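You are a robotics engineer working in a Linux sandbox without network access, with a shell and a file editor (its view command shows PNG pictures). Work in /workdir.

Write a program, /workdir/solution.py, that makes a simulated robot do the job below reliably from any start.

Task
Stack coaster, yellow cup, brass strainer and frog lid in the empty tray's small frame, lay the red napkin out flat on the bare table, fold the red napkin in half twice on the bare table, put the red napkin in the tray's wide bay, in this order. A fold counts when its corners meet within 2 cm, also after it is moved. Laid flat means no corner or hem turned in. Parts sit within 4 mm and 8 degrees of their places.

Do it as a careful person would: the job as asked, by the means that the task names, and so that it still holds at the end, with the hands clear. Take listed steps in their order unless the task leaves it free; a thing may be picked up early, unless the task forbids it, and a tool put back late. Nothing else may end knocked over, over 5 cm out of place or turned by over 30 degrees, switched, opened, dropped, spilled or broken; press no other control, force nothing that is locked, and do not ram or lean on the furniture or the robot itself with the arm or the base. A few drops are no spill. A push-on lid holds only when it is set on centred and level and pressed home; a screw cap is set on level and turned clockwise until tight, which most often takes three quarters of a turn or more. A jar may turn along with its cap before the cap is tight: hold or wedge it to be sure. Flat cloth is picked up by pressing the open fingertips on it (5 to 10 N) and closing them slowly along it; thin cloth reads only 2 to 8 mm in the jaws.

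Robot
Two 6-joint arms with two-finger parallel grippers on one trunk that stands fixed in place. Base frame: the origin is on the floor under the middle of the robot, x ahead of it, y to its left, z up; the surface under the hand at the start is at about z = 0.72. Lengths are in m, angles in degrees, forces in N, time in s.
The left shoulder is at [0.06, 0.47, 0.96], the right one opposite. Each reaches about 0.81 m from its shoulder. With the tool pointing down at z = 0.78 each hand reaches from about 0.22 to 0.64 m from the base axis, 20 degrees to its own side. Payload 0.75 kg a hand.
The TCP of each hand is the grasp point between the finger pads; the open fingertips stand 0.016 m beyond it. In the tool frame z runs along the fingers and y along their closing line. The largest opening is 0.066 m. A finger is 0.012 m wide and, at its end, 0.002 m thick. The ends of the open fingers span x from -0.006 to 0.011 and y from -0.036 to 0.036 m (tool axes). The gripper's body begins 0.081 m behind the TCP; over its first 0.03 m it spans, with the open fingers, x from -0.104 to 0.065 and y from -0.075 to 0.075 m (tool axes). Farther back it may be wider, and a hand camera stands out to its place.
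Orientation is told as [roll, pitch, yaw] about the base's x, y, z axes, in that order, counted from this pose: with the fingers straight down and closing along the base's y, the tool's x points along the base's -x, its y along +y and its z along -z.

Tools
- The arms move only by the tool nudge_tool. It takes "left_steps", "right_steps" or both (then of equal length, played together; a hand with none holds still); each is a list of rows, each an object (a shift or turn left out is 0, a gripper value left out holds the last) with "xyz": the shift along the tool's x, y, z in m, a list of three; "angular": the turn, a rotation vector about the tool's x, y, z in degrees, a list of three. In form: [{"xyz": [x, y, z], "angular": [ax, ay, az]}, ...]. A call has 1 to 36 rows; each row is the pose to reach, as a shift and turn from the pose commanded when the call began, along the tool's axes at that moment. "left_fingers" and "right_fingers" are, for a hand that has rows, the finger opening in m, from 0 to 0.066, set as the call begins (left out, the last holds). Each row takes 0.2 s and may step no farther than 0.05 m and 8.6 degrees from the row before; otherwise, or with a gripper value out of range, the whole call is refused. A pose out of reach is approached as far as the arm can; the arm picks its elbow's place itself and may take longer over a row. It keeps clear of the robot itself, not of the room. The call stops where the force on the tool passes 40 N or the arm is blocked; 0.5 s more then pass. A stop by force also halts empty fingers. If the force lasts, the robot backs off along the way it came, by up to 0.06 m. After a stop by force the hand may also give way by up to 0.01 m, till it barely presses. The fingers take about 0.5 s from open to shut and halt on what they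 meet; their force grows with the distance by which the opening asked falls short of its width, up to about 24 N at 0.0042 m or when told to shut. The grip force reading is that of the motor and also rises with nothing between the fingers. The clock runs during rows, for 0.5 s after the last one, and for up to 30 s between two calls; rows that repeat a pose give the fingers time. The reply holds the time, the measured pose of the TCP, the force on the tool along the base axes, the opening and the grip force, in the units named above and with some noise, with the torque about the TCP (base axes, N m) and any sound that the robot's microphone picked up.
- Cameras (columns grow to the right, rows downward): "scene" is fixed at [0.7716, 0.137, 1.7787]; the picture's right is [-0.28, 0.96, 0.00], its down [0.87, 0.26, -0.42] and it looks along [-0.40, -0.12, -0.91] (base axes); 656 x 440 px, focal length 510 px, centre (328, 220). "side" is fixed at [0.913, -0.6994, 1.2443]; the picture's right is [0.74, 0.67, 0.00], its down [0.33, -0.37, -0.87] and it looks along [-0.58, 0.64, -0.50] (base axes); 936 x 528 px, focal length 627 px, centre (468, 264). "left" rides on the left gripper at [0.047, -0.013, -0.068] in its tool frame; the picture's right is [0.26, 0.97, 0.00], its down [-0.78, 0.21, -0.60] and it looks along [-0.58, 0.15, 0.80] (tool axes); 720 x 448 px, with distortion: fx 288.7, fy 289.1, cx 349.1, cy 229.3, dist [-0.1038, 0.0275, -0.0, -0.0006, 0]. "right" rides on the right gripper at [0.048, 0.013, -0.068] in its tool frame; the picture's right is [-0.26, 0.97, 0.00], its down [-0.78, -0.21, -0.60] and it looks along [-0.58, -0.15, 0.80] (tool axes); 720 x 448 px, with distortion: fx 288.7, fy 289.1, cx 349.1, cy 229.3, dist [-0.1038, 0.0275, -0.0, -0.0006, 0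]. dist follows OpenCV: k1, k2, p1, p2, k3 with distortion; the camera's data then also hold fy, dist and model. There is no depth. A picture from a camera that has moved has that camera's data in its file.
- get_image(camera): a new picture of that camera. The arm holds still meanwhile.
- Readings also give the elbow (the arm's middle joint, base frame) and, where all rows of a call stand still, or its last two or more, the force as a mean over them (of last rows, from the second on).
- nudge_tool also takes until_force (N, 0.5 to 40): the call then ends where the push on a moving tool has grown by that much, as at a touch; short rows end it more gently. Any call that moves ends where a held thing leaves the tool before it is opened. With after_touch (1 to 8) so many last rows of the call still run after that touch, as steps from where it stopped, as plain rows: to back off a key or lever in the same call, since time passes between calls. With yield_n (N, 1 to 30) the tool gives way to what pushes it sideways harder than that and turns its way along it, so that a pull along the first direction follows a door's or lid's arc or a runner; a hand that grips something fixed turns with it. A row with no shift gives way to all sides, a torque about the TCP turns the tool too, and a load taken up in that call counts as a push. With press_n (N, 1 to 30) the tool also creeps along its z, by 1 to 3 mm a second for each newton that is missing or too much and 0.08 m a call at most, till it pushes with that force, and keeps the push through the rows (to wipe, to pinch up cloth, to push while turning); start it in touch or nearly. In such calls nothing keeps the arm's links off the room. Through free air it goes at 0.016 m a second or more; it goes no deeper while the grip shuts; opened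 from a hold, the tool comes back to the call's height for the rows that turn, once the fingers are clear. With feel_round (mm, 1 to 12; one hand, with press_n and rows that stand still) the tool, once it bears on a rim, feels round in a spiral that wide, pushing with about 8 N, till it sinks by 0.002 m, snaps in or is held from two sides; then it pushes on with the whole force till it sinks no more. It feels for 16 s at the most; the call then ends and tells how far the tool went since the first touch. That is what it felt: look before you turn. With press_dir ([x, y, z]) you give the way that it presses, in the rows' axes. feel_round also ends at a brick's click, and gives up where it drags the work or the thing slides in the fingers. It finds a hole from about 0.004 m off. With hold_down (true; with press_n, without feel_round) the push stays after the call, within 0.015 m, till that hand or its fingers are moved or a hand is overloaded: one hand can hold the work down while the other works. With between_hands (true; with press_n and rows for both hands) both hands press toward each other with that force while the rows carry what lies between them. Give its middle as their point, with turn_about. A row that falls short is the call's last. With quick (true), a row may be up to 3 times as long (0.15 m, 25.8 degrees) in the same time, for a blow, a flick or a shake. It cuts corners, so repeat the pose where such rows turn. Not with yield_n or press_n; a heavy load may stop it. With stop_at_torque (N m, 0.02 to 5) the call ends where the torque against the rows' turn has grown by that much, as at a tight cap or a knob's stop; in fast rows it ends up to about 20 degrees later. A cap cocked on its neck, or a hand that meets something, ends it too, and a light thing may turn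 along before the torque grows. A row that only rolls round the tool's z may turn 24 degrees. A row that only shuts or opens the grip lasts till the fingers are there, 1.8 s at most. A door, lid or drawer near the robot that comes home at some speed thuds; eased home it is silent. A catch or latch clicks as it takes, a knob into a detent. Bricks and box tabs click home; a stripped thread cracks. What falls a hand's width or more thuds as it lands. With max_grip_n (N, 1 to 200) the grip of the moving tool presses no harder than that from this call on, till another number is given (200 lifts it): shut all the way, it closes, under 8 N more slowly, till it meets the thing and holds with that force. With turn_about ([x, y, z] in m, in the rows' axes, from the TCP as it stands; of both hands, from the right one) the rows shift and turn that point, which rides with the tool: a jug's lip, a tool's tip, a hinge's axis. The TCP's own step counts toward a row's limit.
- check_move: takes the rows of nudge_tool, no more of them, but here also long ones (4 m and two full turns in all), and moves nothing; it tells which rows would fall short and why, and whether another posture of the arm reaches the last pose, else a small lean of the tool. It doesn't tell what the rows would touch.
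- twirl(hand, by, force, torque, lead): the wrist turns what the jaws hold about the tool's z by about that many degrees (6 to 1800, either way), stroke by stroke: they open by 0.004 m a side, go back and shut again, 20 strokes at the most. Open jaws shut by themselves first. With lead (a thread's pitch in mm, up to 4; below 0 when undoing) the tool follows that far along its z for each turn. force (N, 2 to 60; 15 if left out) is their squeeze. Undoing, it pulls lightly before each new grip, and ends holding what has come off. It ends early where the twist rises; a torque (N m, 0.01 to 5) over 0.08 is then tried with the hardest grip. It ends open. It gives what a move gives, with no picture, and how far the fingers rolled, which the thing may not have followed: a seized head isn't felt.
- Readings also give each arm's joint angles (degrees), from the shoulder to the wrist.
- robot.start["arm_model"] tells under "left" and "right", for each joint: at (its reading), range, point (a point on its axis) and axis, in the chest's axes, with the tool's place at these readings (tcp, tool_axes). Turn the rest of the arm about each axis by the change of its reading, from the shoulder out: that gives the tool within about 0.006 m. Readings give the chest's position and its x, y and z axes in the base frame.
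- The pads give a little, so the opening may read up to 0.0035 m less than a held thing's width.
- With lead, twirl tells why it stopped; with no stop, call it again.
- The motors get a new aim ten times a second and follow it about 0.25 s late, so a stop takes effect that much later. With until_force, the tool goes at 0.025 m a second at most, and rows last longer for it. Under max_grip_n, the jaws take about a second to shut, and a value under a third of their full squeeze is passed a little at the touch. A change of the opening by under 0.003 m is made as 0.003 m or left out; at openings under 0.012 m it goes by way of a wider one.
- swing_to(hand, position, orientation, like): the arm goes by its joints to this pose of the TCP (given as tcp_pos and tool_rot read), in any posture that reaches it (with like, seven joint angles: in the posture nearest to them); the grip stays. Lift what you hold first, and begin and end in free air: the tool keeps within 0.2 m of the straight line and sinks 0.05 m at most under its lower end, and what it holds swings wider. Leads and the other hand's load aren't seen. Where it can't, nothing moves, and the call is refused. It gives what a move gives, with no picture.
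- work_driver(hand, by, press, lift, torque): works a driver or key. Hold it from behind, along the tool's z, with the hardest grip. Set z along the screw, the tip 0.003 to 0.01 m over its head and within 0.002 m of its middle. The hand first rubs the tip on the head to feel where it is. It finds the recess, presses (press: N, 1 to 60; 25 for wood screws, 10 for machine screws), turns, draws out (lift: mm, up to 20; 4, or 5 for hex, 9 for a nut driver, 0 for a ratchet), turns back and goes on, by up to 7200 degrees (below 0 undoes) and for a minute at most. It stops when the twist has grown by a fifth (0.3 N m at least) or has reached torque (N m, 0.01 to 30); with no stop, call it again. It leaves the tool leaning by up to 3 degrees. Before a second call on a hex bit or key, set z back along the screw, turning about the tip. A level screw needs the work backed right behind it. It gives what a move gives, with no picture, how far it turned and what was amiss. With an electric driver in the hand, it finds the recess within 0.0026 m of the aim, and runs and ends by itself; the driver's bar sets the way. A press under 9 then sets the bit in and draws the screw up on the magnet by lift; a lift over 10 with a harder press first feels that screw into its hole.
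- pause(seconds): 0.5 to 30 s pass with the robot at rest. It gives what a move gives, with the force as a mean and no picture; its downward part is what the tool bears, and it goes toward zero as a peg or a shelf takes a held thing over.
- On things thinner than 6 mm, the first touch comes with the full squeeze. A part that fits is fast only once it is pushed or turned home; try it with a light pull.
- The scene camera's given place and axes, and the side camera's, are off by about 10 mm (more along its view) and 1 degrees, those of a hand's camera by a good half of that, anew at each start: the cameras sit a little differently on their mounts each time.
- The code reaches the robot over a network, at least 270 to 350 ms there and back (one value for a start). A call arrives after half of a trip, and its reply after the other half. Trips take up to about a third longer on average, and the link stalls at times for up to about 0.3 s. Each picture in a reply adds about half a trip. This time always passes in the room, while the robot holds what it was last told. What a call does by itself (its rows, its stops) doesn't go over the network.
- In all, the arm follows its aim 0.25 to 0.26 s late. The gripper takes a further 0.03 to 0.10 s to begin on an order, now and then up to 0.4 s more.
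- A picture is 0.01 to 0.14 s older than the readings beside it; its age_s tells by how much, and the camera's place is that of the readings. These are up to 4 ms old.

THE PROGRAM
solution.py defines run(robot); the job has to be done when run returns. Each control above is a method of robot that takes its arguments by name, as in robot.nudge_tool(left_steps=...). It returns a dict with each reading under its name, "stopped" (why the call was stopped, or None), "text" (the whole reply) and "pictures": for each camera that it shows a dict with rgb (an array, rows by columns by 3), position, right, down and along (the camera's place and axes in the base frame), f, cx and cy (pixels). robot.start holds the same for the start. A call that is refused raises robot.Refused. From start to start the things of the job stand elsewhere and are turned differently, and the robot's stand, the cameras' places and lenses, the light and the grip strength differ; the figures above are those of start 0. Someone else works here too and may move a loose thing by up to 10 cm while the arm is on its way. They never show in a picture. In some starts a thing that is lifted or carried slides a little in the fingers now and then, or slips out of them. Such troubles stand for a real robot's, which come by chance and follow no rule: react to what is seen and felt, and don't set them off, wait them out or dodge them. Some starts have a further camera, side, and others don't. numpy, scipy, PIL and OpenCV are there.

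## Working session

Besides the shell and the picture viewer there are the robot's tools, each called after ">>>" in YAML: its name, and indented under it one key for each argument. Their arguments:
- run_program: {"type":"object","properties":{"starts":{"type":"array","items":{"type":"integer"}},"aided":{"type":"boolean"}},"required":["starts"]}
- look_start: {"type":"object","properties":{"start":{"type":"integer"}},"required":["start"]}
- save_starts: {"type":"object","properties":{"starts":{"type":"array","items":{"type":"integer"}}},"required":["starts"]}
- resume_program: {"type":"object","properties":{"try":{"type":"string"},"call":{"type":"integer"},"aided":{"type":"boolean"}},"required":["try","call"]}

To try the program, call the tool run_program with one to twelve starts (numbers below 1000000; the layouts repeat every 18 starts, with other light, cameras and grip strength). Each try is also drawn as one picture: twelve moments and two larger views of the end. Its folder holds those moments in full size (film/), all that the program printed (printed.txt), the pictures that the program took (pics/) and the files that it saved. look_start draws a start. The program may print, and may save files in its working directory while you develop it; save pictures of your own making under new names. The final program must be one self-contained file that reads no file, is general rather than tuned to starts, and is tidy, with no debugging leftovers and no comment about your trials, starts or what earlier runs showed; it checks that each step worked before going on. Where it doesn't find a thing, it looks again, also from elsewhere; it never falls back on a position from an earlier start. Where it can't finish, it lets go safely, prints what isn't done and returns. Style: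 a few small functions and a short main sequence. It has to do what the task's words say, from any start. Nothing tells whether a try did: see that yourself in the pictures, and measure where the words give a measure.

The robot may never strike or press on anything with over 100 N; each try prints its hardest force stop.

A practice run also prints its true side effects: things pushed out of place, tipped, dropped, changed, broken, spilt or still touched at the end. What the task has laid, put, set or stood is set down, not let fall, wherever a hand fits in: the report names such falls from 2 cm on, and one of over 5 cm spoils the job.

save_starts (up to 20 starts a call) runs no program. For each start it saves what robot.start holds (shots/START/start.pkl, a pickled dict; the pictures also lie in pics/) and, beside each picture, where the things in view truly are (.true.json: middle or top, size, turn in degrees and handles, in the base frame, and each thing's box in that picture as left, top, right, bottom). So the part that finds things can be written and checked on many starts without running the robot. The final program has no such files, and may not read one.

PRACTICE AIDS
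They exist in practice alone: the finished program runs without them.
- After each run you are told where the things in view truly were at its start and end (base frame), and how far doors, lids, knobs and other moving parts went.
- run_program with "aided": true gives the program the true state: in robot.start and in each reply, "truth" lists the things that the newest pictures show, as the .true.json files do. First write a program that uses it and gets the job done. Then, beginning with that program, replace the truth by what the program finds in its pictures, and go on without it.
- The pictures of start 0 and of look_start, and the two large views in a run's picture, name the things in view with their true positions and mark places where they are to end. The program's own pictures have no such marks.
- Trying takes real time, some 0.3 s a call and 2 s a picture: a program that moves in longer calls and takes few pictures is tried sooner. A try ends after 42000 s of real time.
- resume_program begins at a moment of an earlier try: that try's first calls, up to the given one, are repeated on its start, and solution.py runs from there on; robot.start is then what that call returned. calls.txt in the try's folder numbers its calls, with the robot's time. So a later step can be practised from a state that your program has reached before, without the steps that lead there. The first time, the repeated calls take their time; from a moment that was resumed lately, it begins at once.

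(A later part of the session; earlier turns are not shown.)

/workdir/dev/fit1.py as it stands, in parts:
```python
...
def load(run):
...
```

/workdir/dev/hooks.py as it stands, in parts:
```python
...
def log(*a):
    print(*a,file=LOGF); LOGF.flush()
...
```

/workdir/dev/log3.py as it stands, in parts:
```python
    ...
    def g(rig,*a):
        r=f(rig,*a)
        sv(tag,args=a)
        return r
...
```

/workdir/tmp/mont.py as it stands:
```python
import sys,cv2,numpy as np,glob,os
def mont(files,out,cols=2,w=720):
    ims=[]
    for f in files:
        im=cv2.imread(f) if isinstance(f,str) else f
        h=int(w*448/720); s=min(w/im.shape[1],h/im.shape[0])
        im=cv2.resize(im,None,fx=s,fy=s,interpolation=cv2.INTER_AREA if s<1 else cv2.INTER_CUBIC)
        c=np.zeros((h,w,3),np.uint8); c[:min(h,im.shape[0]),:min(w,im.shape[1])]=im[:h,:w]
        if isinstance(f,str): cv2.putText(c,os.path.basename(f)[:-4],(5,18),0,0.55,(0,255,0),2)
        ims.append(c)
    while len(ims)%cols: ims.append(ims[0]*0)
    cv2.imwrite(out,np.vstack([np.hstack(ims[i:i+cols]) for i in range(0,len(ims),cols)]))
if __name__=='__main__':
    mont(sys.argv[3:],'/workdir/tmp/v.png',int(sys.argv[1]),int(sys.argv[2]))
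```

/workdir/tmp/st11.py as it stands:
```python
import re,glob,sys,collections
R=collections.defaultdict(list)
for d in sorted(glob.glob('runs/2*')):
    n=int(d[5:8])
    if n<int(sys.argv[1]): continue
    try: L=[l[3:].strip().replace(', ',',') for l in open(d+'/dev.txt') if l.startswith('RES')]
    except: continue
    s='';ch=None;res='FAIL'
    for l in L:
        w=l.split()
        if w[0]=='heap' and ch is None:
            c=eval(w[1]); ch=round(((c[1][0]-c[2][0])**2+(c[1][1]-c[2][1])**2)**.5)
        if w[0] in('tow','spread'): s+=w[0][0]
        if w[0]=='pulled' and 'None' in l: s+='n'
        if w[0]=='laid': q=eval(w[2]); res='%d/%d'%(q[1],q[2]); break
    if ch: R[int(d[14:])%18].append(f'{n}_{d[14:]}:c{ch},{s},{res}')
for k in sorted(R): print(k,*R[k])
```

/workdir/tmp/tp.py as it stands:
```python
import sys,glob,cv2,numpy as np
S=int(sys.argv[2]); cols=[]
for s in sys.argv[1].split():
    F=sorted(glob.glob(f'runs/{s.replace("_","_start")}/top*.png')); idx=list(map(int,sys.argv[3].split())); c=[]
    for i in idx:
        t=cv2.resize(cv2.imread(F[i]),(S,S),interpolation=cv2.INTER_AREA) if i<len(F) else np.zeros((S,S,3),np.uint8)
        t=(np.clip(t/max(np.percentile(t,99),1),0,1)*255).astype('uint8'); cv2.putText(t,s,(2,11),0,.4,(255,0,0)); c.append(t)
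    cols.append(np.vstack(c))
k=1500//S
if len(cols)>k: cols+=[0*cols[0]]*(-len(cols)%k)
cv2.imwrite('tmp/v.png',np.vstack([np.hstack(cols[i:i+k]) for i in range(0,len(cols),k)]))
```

View /workdir/tmp/v.png

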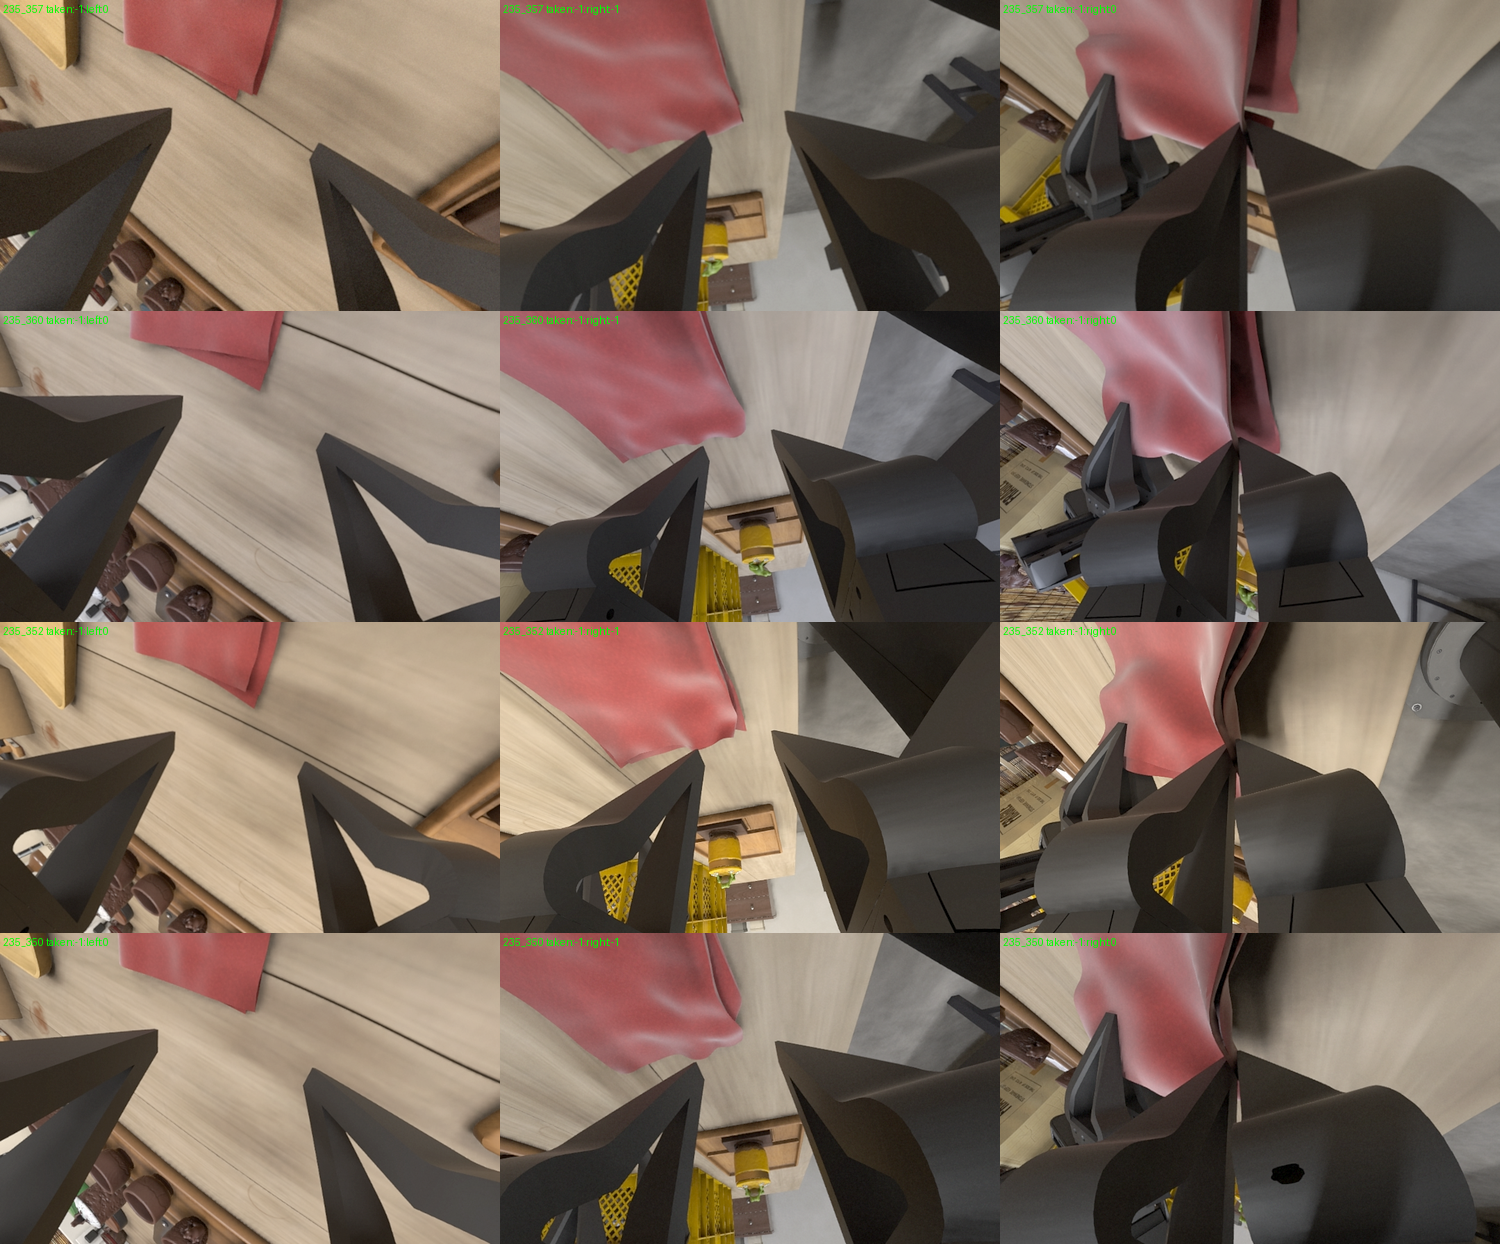

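```bash
cd /workdir; cat > tmp/st19.py <<'E'
import sys,glob,re,ast,numpy as np,pickle
arr=lambda s:np.array(ast.literal_eval(s))
def M(l): return arr(re.findall(r'\[\[.*?\]\]',l)[0])
W=lambda c:max(np.hypot(*(a-b)[:2]) for a in c for b in c)
R=[]
for d in sorted(glob.glob('runs/*')):
    if int(d[5:8])<int(sys.argv[1]): continue
    try: L=open(d+'/dev.txt').read().split('\n')
    except: continue
    i=[k for k,l in enumerate(L) if l.startswith('RES F2')]
    if not i or not any(l.startswith('RES STOW') for l in L): continue
    L=L[i[0]:]; g=lambda k:[l for l in L if re.match('RES +'+k,l)]
    f2,st=M(g('room')[0]),M(g('STOW')[0])
    if W(f2)>34: continue
    s=''
    for l in g('(end|crease|pinched|taken)'):
        k=l.split()[1]
        if k=='end': e=M(l)
        if k=='crease': cr=arr(re.findall(r'\[.*?\]',l)[0])[1]; s+=f" | B{cr-e[:2,1].mean():.0f} T{cr-e[2:,1].mean():.0f}"
        if k=='pinched': t=arr(re.findall(r'\[.*?\]',l)[0]); m=M(l); s+=f" w{float(l.split()[2])*1e4:.0f} a{t[0]} m{(m[2:].mean(0)-m[:2].mean(0))[:2].round().astype(int).tolist()}"
        if k=='taken': s+=f" {'ALL' if abs(M(l)[:,1]).max()<32 else '--'}{arr(re.findall(r'[[].*?[]]',l)[0])[0]*1e4:.0f}" if 'True' in l else ' no'
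    R.append(((f2[2:].mean(0)-f2[:2].mean(0))[0],d[5:].replace('start',''),s.replace(', ',','),'=',round(W(st))))
for r in sorted(R): print(*r)
E
python3 -W ignore tmp/st19.py 224
```

```text
-11.5 226_304  | B134 T123 w21 a27 m[0,-4] no | B122 T113 w18 a18 m[-10,10] --18 | B128 T130 w21 a9 m[6,0] --21 = 150
-8.5 224_282  | B138 T131 w0 a31 m[0,6] no | B140 T130 w0 a25 m[-2,2] no | B140 T129 w0 a36 m[0,2] no = 23
-8.5 226_303  | B132 T124 w18 a47 m[-1,2] --22 = 173
-6.5 235_357  | B138 T132 w18 a33 m[-4,4] --18 | B140 T132 w18 a36 m[0,-1] --23 = 152
-6.0 224_278  | B130 T126 w25 a30 m[0,0] ALL28 = 19
-6.0 224_288  | B134 T128 w27 a21 m[0,-2] ALL26 = 14
-6.0 235_352  | B135 T129 w27 a41 m[0,1] ALL29 = 22
-5.5 227_321  | B136 T130 w24 a26 m[0,0] ALL27 = 14
-5.5 235_360  | B140 T136 w19 a25 m[0,1] --19 | B142 T139 w17 a36 m[-2,6] --19 | B143 T135 w19 a35 m[-1,2] --19 = 99
-5.0 226_302  | B130 T126 w30 a28 m[1,0] ALL27 = 25
-4.0 224_286  | B140 T135 w24 a31 m[1,1] ALL24 = 19
-2.5 224_285  | B132 T129 w16 a26 m[-2,3] --18 = 236
-2.5 226_306  | B136 T136 w21 a22 m[0,0] ALL27 = 24
-2.0 225_287  | B135 T133 w21 a32 m[-3,0] ALL24 = 21
-2.0 227_311  | B132 T132 w23 a25 m[-1,1] ALL26 = 16
-1.5 224_281  | B136 T134 w25 a34 m[0,-1] ALL25 = 13
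-0.5 225_293  | B136 T135 w18 a37 m[-8,11] no | B142 T131 w26 a29 m[-3,4] --18 | B138 T122 w18 a37 m[-3,10] --18 = 91
-0.5 227_318  | B134 T134 w22 a19 m[-3,4] ALL25 = 21
-0.5 235_350  | B128 T127 w25 a37 m[0,0] ALL27 = 17
0.0 227_319  | B134 T136 w24 a31 m[-2,2] ALL26 = 11
0.0 235_359  | B135 T136 w22 a36 m[-1,0] ALL25 = 21
1.5 227_323  | B136 T138 w25 a31 m[0,2] ALL25 = 17
2.0 226_289  | B132 T134 w25 a29 m[-2,3] ALL25 = 9
2.5 227_320  | B133 T135 w24 a31 m[-1,2] ALL24 = 10
3.5 225_248  | B130 T134 w23 a42 m[-2,2] ALL25 = 19
4.0 226_292  | B132 T136 w26 a28 m[0,1] ALL26 = 17
5.0 224_283  | B132 T136 w0 a38 m[-2,4] no | B128 T128 w23 a27 m[0,-1] ALL23 = 14
6.0 226_290  | B134 T138 w0 a41 m[0,2] no | B130 T132 w20 a42 m[0,0] ALL23 = 16
6.5 230_349  | B135 T142 w32 a31 m[-2,2] ALL26 = 17
7.0 230_335  | B132 T140 w24 a46 m[-4,8] ALL29 = 20
7.5 230_332  | B132 T140 w24 a40 m[-2,4] ALL28 = 10
8.5 225_289  | B135 T144 w18 a45 m[-6,8] no | B134 T138 w25 a35 m[-2,2] ALL25 = 17
8.5 230_324  | B135 T144 w27 a28 m[-4,4] ALL27 = 14
9.5 225_291  | B132 T140 w17 a17 m[-25,6] no | B132 T134 w20 a36 m[-1,0] ALL51 = 31
9.5 235_358  | B138 T148 w0 a45 m[0,0] no | B131 T142 w17 a38 m[-10,15] --19 | B138 T132 w17 a39 m[0,2] --17 = 304
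10.0 225_294  | B108 T118 w20 a22 m[-1,0] --17 | B106 T126 w76 a14 m[-2,4] --17 | B102 T126 w20 a5 m[-10,12] --20 = 130
10.0 225_296  | B133 T143 w22 a39 m[1,0] ALL76 = 195
11.0 224_287  | B136 T148 w18 a32 m[0,0] ALL28 = 37
11.0 227_307  | B132 T144 w20 a38 m[0,2] ALL27 = 25
12.5 230_334  | B130 T142 w16 a47 m[0,2] ALL25 = 31
12.5 235_351  | B134 T148 w20 a26 m[0,0] ALL26 = 27
13.0 230_328  | B132 T144 w23 a36 m[-6,10] --20 | B123 T130 w23 a28 m[-6,4] ALL26 = 14
15.5 230_326  | B132 T148 w20 a32 m[0,0] ALL24 = 25
16.0 225_279  | B138 T152 w25 a37 m[-2,6] ALL27 = 41
25.0 235_353  | B105 T130 w19 a29 m[-4,13] --19 | B130 T135 w17 a19 m[0,2] --19 | B138 T134 w17 a18 m[0,0] --19 = 101
```

```bash
cd /workdir; python3 tmp/tp.py '235_351 235_353 235_354 235_372 235_358 235_359' 250 '0 1 2 3'; for s in 354 372 355 358; do echo == $s; sed -n '1,/RES F1/p' runs/235_start$s/dev.txt | grep -E "^RES +(hem|close|sweep|pulled|spread|tow|laid|pinch|hang|F1)" | cut -c4-150 | sed 's/, /,/g'; done
```

```text
== 354
  hem [(1,3),(2,36)] [[151,29],[-2,-70],[208,-79],[221,92]]
  tow [566,56] [-92,-77] [[549,124],[323,43],[498,-74],[598,54]]
  hem [(1,13),(2,16)] [[158,27],[-68,-54],[107,-171],[207,-43]]
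  close r (2,[-5,5,-6],116,94,47)
  sweep True r 0.0065 hd-249 t25>111 [2,2,-1] [[14,-5,-14]]
  pulled -40 (1,[-2,1,2],25,90) [212,23] [[158,34],[-12,-172],[190,-219],[252,-71]]
  close l (1,[-3,2,2],25,25,86)
  sweep True l 0.0022 hd-5 t35>-5 [3,4,-1] [[5,0,-9]]
  spread [267. 188. 206. 267.] [337. 312.] [2,22,24,5] (0.75,0.749) 0.0920673900365705 [0.0018,0.0023]
  hem [(1,6),(2,18)] [[260,121],[-10,116],[-9,-111],[205,-139]]
  close r (2,[5,-11,-15],37,36,60)
  sweep True r 0.0018 hd37 t10>37 [2,-1,-3] [[2,0,-24]]
  pulled -61 (1,[0,-2,2],-28,88) [232,17] [[260,121],[-18,84],[101,-108],[203,-139]]
  close l (1,[-1,0,2],-28,-28,80)
  sweep True l 0.0014 hd-28 t15>-28 [0,2,0] [[12,-1,-16]]
  spread [249. 242. 232. 276.] [358. 348.] [3,25,32,4] (0.81,0.752) 0.121 [0.0014,0.0018]
 laid [1,2,3,0] [265,247,245,274] [358,371] [5,1,4,3] (0.86,0.739)
 pinch [1.6,1.8] hand [0,2] moved [11,-10,14,-4] now [-118,126,-117,109]
  hang T-B [[31,-3],[20,-20]] y [24,21,5,-15] x [-7,24,7,27] z [35,37,28,60] [230]
 F1 True T-B left [11,-11,2] right [-16,-15,-10]
== 372
  hem [(1,2),(2,4)] [[164,50],[-23,-1],[244,-34],[241,115]]
  tow [597,78] [-123,-103] [[545,118],[323,131],[505,-52],[645,109]]
  hem [(1,14),(2,7)] [[156,21],[-66,34],[116,-149],[256,12]]
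  close r (2,[-4,-1,2],147,145,90)
  sweep True r 0.0018 hd-193 t20>-13 [2,1,-2] [[11,-2,4]]
  pulled -40 (1,[-3,1,2],7,87) [242,-1] [[162,21],[-36,-40],[188,-129],[262,9]]
  close l (1,[-2,0,2],7,8,85)
  sweep True l 0.0024 hd7 t35>7 [-1,0,-1] [[18,-4,-17]]
  spread [260. 256. 220. 275.] [357. 358.] [4,19,7,2] (0.82,0.75) 0.121 [0.0021,0.0018]
 laid [1,2,3,0] [273,257,239,273] [367,370] [9,1,2,4] (0.88,0.742)
 pinch [1.0,1.8] hand [2,6] moved [7,-11,-7,-5] now [-130,125,-145,96]
  hang T-B [[49,-15],[19,-19]] y [15,0,2,-17] x [-24,25,-4,15] z [33,46,10,62] [256]
 F1 True T-B left [-7,-21,7] right [-44,-18,-9]
== 355
  hem [(1,22),(2,6)] [[167,101],[43,26],[192,-42],[219,93]]
  tow [454,74] [-20,-35] [[459,186],[320,105],[466,7],[507,171]]
  hem [(1,4),(2,6)] [[169,98],[30,17],[176,-81],[217,83]]
  close r (2,[-2,-3,2],128,131,90)
  sweep True r 0.0017 hd-252 t40>108 [3,-2,-3] [[13,-2,-7]]
  pulled -40 (1,[-14,16,2],19,97) [190,90] [[179,56],[48,-57],[211,-148],[216,71]]
  close l (1,[-16,22,2],19,-5,103)
  sweep True l 0.0039 hd19 t35>19 [2,-3,-1] [[19,-4,-8]]
  spread [244. 231. 260. 259.] [366. 336.] [17,3,25,11] (0.8,0.753) 0.121 [0.002,0.0017]
  hem [(1,4),(2,7)] [[220,161],[-19,123],[-28,-107],[238,-100]]
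  tow [288,8] [20,-35] [[502,244],[271,203],[284,-56],[542,-9]]
== 358
  hem [(1,3),(2,4)] [[121,177],[-1,55],[163,-80],[177,70]]
  close r (2,[-2,-2,2],104,104,89)
  sweep True r 0.0015 hd-256 t10>104 [-3,0,-5] [[4,-1,-14]]
  pulled -40 (1,[2,0,2],-4,90) [260,78] [[122,177],[-12,60],[184,-103],[200,51]]
  close l (1,[0,0,2],-4,-4,87)
  sweep True l 0.0017 hd-4 t30>-4 [-2,-1,-1] [[19,-6,-10]]
  spread [268. 257. 264. 270.] [386. 363.] [6,19,19,14] (0.91,0.739) 0.121 [0.0017,0.0015]
 laid [1,2,3,0] [266,267,268,270] [370,388] [7,7,14,6] (0.94,0.734)
 pinch [1.7,1.7] hand [3,1] moved [13,-8,14,-20] now [-120,124,-121,113]
  hang T-B [[27,14],[32,32]] y [16,30,-27,5] x [-10,17,-7,25] z [33,31,41,38] [231]
 F1 True T-B left [5,17,4] right [14,29,9]
```

View /workdir/tmp/v.png

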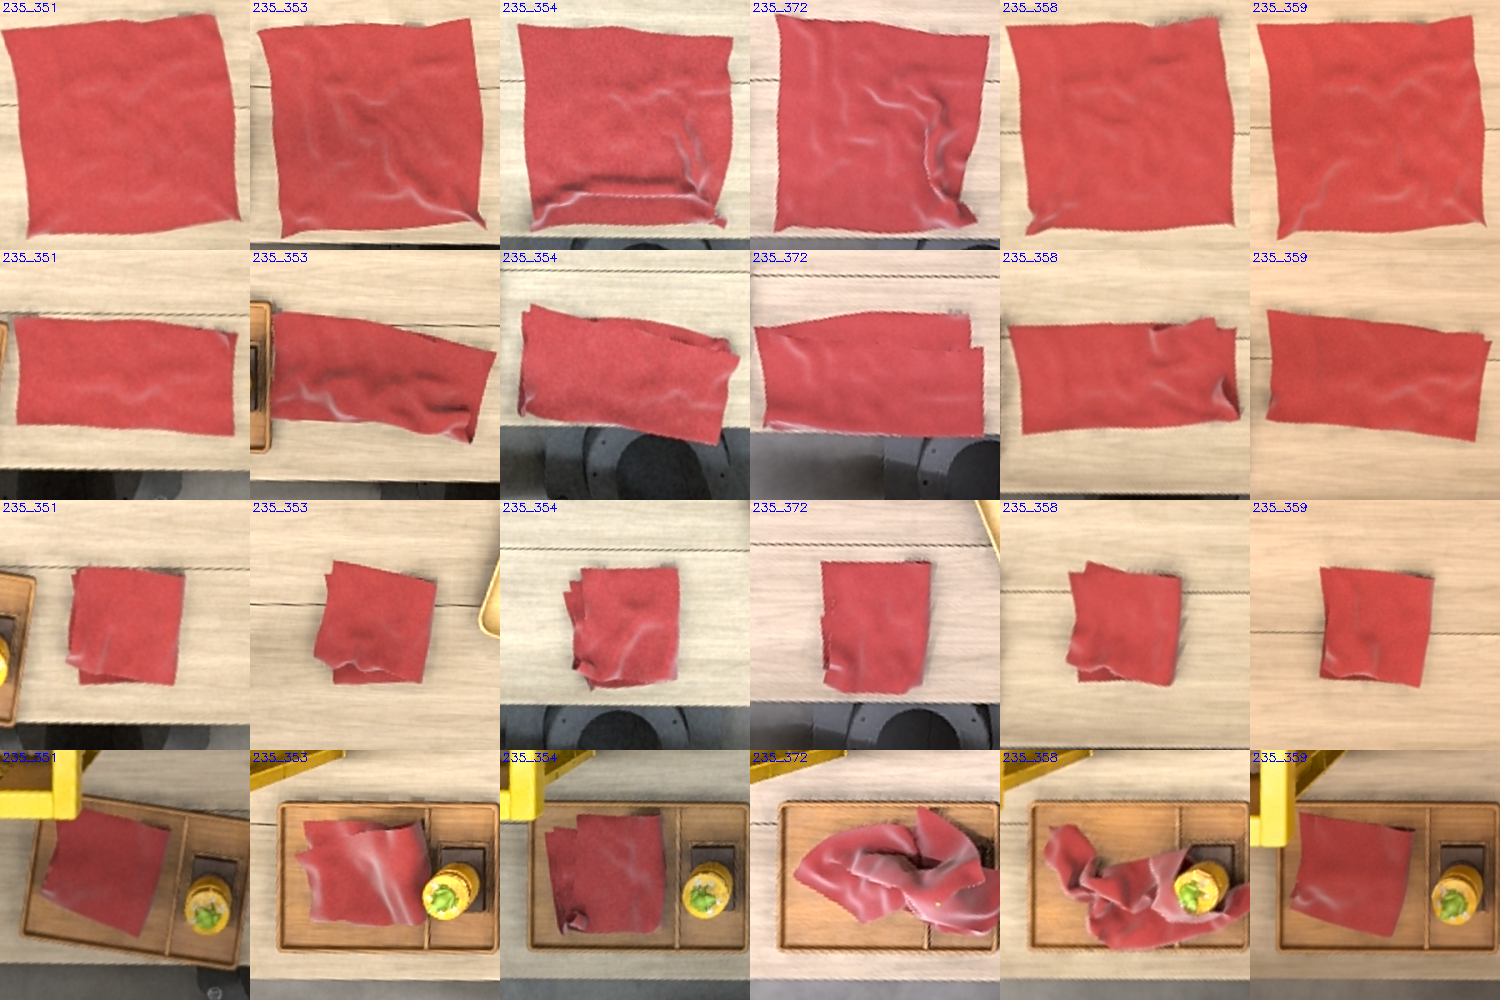

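```bash
cd /workdir; for s in 218_start210 223_start264 224_start282 227_start318 226_start300; do echo == $s; sed -n '1,/RES F1/p' runs/$s/dev.txt | grep -E "^RES +(hem|close r|sweep.* r |tow|laid)" | cut -c4-150 | sed 's/, /,/g' | head -6; done; python3 tmp/st11.py 217 | cut -c1-200 | head -30; diff bak/src_227/g_lay.py bak/src_230/g_lay.py; head -c 900 runs/235_start351/dev.txt
```

```text
== 218_start210
  hem [(1,4),(2,7)] [[135,47],[-6,-31],[197,-75],[241,81]]
  tow [557,47] [-77,-64] [[514,127],[374,67],[497,-43],[645,134]]
  hem [(1,1),(2,4)] [[123,31],[-17,-29],[106,-139],[254,38]]
  close r (2,[-4,-1,2],99,96,89)
  sweep True r 0.0021 hd-261 t30>99 [2,0,-3] [[16,-6,-13]]
 laid [1,2,3,0] [274,258,269,272] [375,384] [6,13,4,1] (0.92,0.733)
== 223_start264
  hem [(1,2),(2,7)] [[182,122],[-1,-34],[197,-105],[245,120]]
  tow [566,22] [-31,-26] [[572,217],[378,62],[551,-43],[643,211]]
  hem [(1,3),(2,5)] [[182,122],[-12,-33],[161,-138],[253,116]]
  close r (2,[-5,-4,2],108,106,89)
  sweep True r 0.0017 hd83 t35>83 [-1,0,-4] [[12,-3,-7]]
 laid [1,2,3,0] [271,262,276,270] [375,387] [13,3,2,1] (0.94,0.733)
== 224_start282
  hem [(1,2),(2,7)] [[154,84],[20,-59],[183,-79],[238,105]]
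  tow [552,49] [-31,-26] [[544,179],[390,40],[536,-17],[641,156]]
  hem [(1,2),(2,6)] [[154,84],[0,-55],[146,-112],[251,61]]
  close r (2,[-4,-4,2],106,105,88)
  sweep True r 0.0017 hd86 t45>86 [8,-5,-3] [[12,-2,-5]]
 laid [1,2,3,0] [264,269,262,270] [368,386] [1,1,1,1] (0.93,0.733)
== 227_start318
  hem [(1,4),(2,5)] [[106,73],[0,-35],[182,-85],[148,127]]
  tow [546,48] [-46,-39] [[469,169],[353,72],[512,-35],[537,191]]
  hem [(1,2),(2,4)] [[84,69],[-32,-28],[127,-135],[152,91]]
  close r (2,[-1,-3,2],108,105,88)
  sweep True r 0.0019 hd-262 t40>98 [4,1,-4] [[4,-1,-13]]
 laid [1,2,3,0] [271,262,255,263] [356,387] [7,9,0,1] (0.93,0.732)
== 226_start300
  hem [(1,3),(2,4)] [[71,83],[5,-44],[187,-94],[188,109]]
  tow [550,35] [-46,-39] [[456,184],[365,59],[520,-45],[581,175]]
  hem [(1,2),(2,4)] [[71,85],[-20,-40],[135,-144],[196,76]]
  close r (2,[-1,-2,2],101,105,89)
  sweep True r 0.0014 hd-264 t35>96 [2,-2,-4] [[4,-1,-14]]
  hem [(1,10),(2,6)] [[239,162],[-20,135],[-11,-131],[220,-64]]
0 218_198:c167,s,270/272 219_216:c134,s,268/273 222_252:c121,s,266/273 223_270:c168,s,269/271 224_288:c171,s,265/272 226_306:c167,s,269/269 230_324:c189,s,266/269 235_360:c178,s,271/265
1 219_217:c112,s,263/274 221_235:c186,s,266/275 222_253:c183,s,265/276 223_271:c174,stts,267/263 225_289:c156,s,264/269 226_289:c186,s,267/271 227_307:c197,s,263/274
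2 218_200:c265,s,263/270 219_218:c182,,FAIL 223_272:c238,s,263/264 225_290:c183,s,265/272 226_290:c177,s,269/274 230_326:c270,ts,267/269
3 218_201:c202,ss,253/259 219_219:c185,,FAIL 221_237:c163,s,261/268 222_255:c193,s,261/272 223_273:c172,s,265/272 225_291:c189,s,264/268 227_309:c179,s,265/273 230_327:c220,ss,252/271
4 221_238:c189,s,269/268 222_256:c273,s,266/260 223_274:c212,s,271/273 225_292:c177,s,267/273 226_292:c140,s,269/273 230_328:c150,s,269/274
5 218_203:c180,s,264/270 221_239:c168,s,271/266 222_257:c184,ststs,FAIL 223_275:c192,s,261/264 225_293:c197,s,268/262 227_311:c276,s,268/266
6 217_186:c193,s,265/271 218_204:c187,s,264/270 221_240:c174,s,262/265 222_258:c132,s,269/271 224_276:c175,s,270/270 225_294:c172,s,264/260 227_312:c197,s,260/269
7 217_187:c83,ssssss,FAIL 218_205:c174,,FAIL 219_223:c195,s,264/249 222_259:c143,ssss,FAIL 230_331:c131,nts,264/265 230_349:c165,s,257/270
8 217_188:c180,s,271/264 221_242:c276,s,267/271 222_260:c179,s,266/272 224_278:c169,s,271/272 225_296:c257,s,270/272 226_296:c193,s,242/274 230_332:c166,s,270/271 235_350:c190,s,268/269
9 217_189:c169,ttts,253/272 219_225:c167,s,267/271 221_243:c131,ts,266/269 222_261:c214,ts,266/263 224_279:c223,s,264/269 225_261:c174,ts,245/273 225_279:c217,s,265/272 227_315:c143,ts,258/269 235_351
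10 217_190:c160,s,268/269 219_226:c184,s,269/259 222_262:c118,ts,270/259 224_280:c188,s,267/271 225_280:c206,s,270/271 227_316:c157,ts,268/272 230_334:c189,s,267/243 235_352:c177,ts,277/244
11 217_191:c131,s,263/269 218_209:c187,s,265/268 221_245:c187,s,256/271 222_263:c136,s,259/271 224_281:c199,s,267/269 226_299:c196,ts,253/268 230_335:c219,ts,257/266 235_353:c232,ts,262/266
12 217_192:c273,tttttt,FAIL 218_210:c208,ts,258/269 219_228:c210,ts,FAIL 223_264:c210,ts,262/276 224_282:c164,ts,269/262 226_300:c189,tssss,FAIL 227_318:c189,ts,262/255 230_336:c247,ttn,FAIL 235_354:c
13 217_193:c191,s,261/264 223_265:c183,s,261/271 224_283:c185,ts,253/266 226_301:c115,nttn,FAIL 227_319:c185,s,259/262 235_355:c164,tst,FAIL
14 217_194:c174,s,261/271 218_212:c122,s,254/271 219_230:c183,,FAIL 221_248:c176,s,259/255 223_266:c161,s,266/271 224_284:c173,s,257/265 225_248:c174,s,264/271 226_302:c217,s,257/273 227_320:c176,s,26
15 217_195:c193,s,265/266 223_267:c119,s,259/267 224_285:c203,s,263/268 226_303:c194,s,268/274 227_321:c197,s,266/269 235_357:c246,s,262/269
16 217_196:c181,ss,266/248 218_214:c255,s,266/274 219_232:c171,s,268/272 223_268:c180,s,268/273 224_286:c175,s,266/272 226_304:c225,s,263/270 230_340:c184,s,264/268 235_358:c212,s,267/268
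17 217_197:c141,tttt,FAIL 218_215:c184,s,269/269 223_269:c167,s,262/272 224_287:c163,s,269/258 225_287:c194,s,265/268 227_323:c186,s,265/271 235_359:c224,s,265/270
36c36
<     yaw = DISH.yaw + 90
---
>     yaw, y = DISH.yaw + 90, min(TRAY.place[1] - .225, DISH.place[1] + .39)
38,39c38,40
<     bend = at_height([site[0] + .075, min(TRAY.place[1] - .225, DISH.place[1] + .39)], .065)
<     way = [(wad, yaw), *zip(np.linspace(wad + toward(yaw) * P.get('knee', .13), bend - [0, .04, 0], 6), np.linspace(yaw, 88, 6)),
---
>     out = wad + toward(max(yaw, 70)) * .13
>     bend = at_height([max(site[0] + .075, out[0] + out[1] + .04 - y), y], .065)
>     way = [(wad, yaw), *zip(np.linspace(out, bend - [0, .04, 0], 6), np.linspace(yaw, 88, 6)),
RES P {'lay': 6, 'pics': 0}
   ease 0.0 ['hd-70 t0>0', 'hd70 t0>0']
#1 t=4.4 rt=3 18 {'left_fingers': 0.066, 'right_fingers': 0.066} l:[0.1608, 0.2208, 0.9878][0.1, -0.5, -69.9] F[3.3, -6.4, 0.1] w0.066 r:[0.1605, -0.221, 0.9828][-0.6, 0.6, 70.1] F[-1.7, -4.9, -2.3] w0.066  
   miss l [0.9 0.7 1.8]
   miss r [ 0.6 -1.2 -3.2]
#2 pic {'camera': 'scene'}
   ease 0.0 ['hd0 t0>0']
#3 t=10.1 rt=7 20 {} l:[0.3144, 0.2052, 0.9732][0.2, 0.3, -0.4] F[-5.6, 5.0, -1.6] w0.066  
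   miss l [-1.7 -0.7 -2.8]
#4 pic {'camera': 'left'}
   ease 0.0 ['hd0 t0>0', 'hd30 t35>30']
#5 t=14.6 rt=10 14 {} l:[0.3165, 0.2058, 0.9769][0.0, 0.0, 0.4] F[1.5, -1.2, -4.1] w0.066 r:[0.1999, -0.1456, 0.8722][-0.1, -35.3, 29.9] F[0.1, -5.2, 1.4] w0.066  
   miss l [ 0.5 -0.2  0.9]
   miss r [1.5 0.8 1.7]
#6 pic {'camera': 'left'}
#7 pic {'camera': 'right'}
   ease 0.4 ['hd35 t0>0', 'hd71 t37>71']
#8 t=20.2 rt=15 16 {} l:[0.
```

```bash
cd /workdir; cat tmp/lib.py | head -30 | cut -c1-220; cat > tmp/mv.py <<'E'
import pickle,sys,numpy as np
L=pickle.load(open(f'runs/{sys.argv[1].replace("_","_start")}/log.pkl','rb'))
print(type(L),len(L)); e=L[50] if isinstance(L,list) else None
print(type(e), e.keys() if isinstance(e,dict) else [type(x) for x in e])
E
python3 tmp/mv.py 235_351; grep -n "class Spy" -A22 dev/hooks.py | cut -c1-260
```

```text
import sys; sys.path.insert(0,"/workdir/tmp")
import pickle,sys,json,glob,time
for f in sorted(glob.glob('/workdir/src/*.py')): exec(compile(open(f).read(),f,'exec'))
np.set_printoptions(precision=3,suppress=True,linewidth=200)
def truth(n):
    T={}
    for f in glob.glob(f'/workdir/shots/{n}/pics/*.true.json'):
        for t in json.load(open(f))['things']: T[t['name']]=t
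    if 'guest tray' not in T: b=T["tray's wide bay"]['top']; T['guest tray']=dict(centre=[b[0],b[1]-.044,.728],yaw=-90.,foot_top_z=[.72,.736])
    return T
def startof(n): return pickle.load(open(f'/workdir/shots/{n}/start.pkl','rb'))
def furnish_true(room,T):
    t=np.array(T['guest tray']['centre']); d=T['bamboo dish']
    room.put('tray',t,[.095,.14,.008]); room.put('stack',[t[0],t[1]-.0915,.775],[.026,.026,.055])
    room.put('dish',d['centre'],[.086,.086,.011],d['yaw']); room.put('crate',[t[0]+.115+.2,t[1]+.04+.2,.875],[.2,.2,.155])
NAMES={'guest tray':TRAY,'bamboo dish':DISH,'wooden coaster':COASTER,'yellow guest cup':CUP,'brass strainer':STRAINER,'frog lid':LID}
def tpose(t):
    return level([*t['centre'][:2],t['foot_top_z'][0] if 'foot_top_z' in t else TABLE],t['yaw']+90)
def draw(view,things,im=None,s=1):
    im=cv2.resize(view.rgb[...,::-1].copy(),None,fx=s,fy=s,interpolation=cv2.INTER_CUBIC) if im is None else im
    for th in things:
        p=view.project(apply(th.pose,th.hull))
        if np.abs(p).max()<3000: cv2.polylines(im,[cv2.convexHull(((p+.5)*s*16-8).astype(np.int32))],True,(0,255,0),1,cv2.LINE_AA,4)
    return im
from mont import mont
from PIL import Image
class Fake:
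    def __init__(s,start): s.start=start
def loadrun(run,ns=None):
    start,P=pickle.load(open(run+'/log.pkl','rb')); rig=Rig(Fake(start)); V=[]; T={t['name']:t for t in start.get('truth',[])}
<class 'tuple'> 2
7:class Spy:
8-    def __init__(s,robot):
9-        s.r=robot; s.start=robot.start; s.Refused=robot.Refused; s.n=0; s.T={}; s.last=robot.start; s.see(robot.start); s.pics=[]
10-    def see(s,r):
11-        for t in r.get('truth',[]) or []: s.T[t['name']]=t
12-    def nudge_tool(s,**k):
13-        s.n+=1; r=s.r.nudge_tool(**k); s.see(r); s.last=r
14-        hs=[h for h in ('left','right') if h+'_steps' in k]
15-        log(f"#{s.n} t={r['t']} rt={time.time()-T0:.0f}",len(k[hs[0]+'_steps']),{a:b for a,b in k.items() if 'steps' not in a},*[f"{h[0]}:{r[h+'_tcp_pos']}{r[h+'_tool_rot']} F{r[h+'_force']} w{r[h+'_grip_width']}" for h in hs],r['stopped'] or '',[l for l in
16-        return r
17-    def get_image(s,**k):
18-        s.n+=1; r=s.r.get_image(**k); s.see(r); log(f'#{s.n} pic',k)
19-        s.pics.append((s.n,k['camera'],{a:b for a,b in s.last.items() if a not in('pictures','arm_model')},{a:b for a,b in r['pictures'][k['camera']].items() if a!='rgb'},r.get('truth')))
20-        return r
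21-    def __getattr__(s,a):
22-        def f(**k):
23-            s.n+=1; r=getattr(s.r,a)(**k); log(f'#{s.n}',a,r['text'][:300] if a=='check_move' else ''); return r
24-        return f
25-def load_cal(rig,run):
26-    for arm in rig.arms:
27-        p=pickle.load(open(f'/workdir/{run}/p2_{arm.side}.pkl','rb'))[0]
28-        arm.error=np.r_[p[:6],p[18:21],p[6:12]]
29-        arm.error[4]+=p[16]*0.0Traceback (most recent call last):
  File "/workdir/tmp/mv.py", line 4, in <module>
    print(type(e), e.keys() if isinstance(e,dict) else [type(x) for x in e])
                                                                         ^
TypeError: 'NoneType' object is not iterable
```

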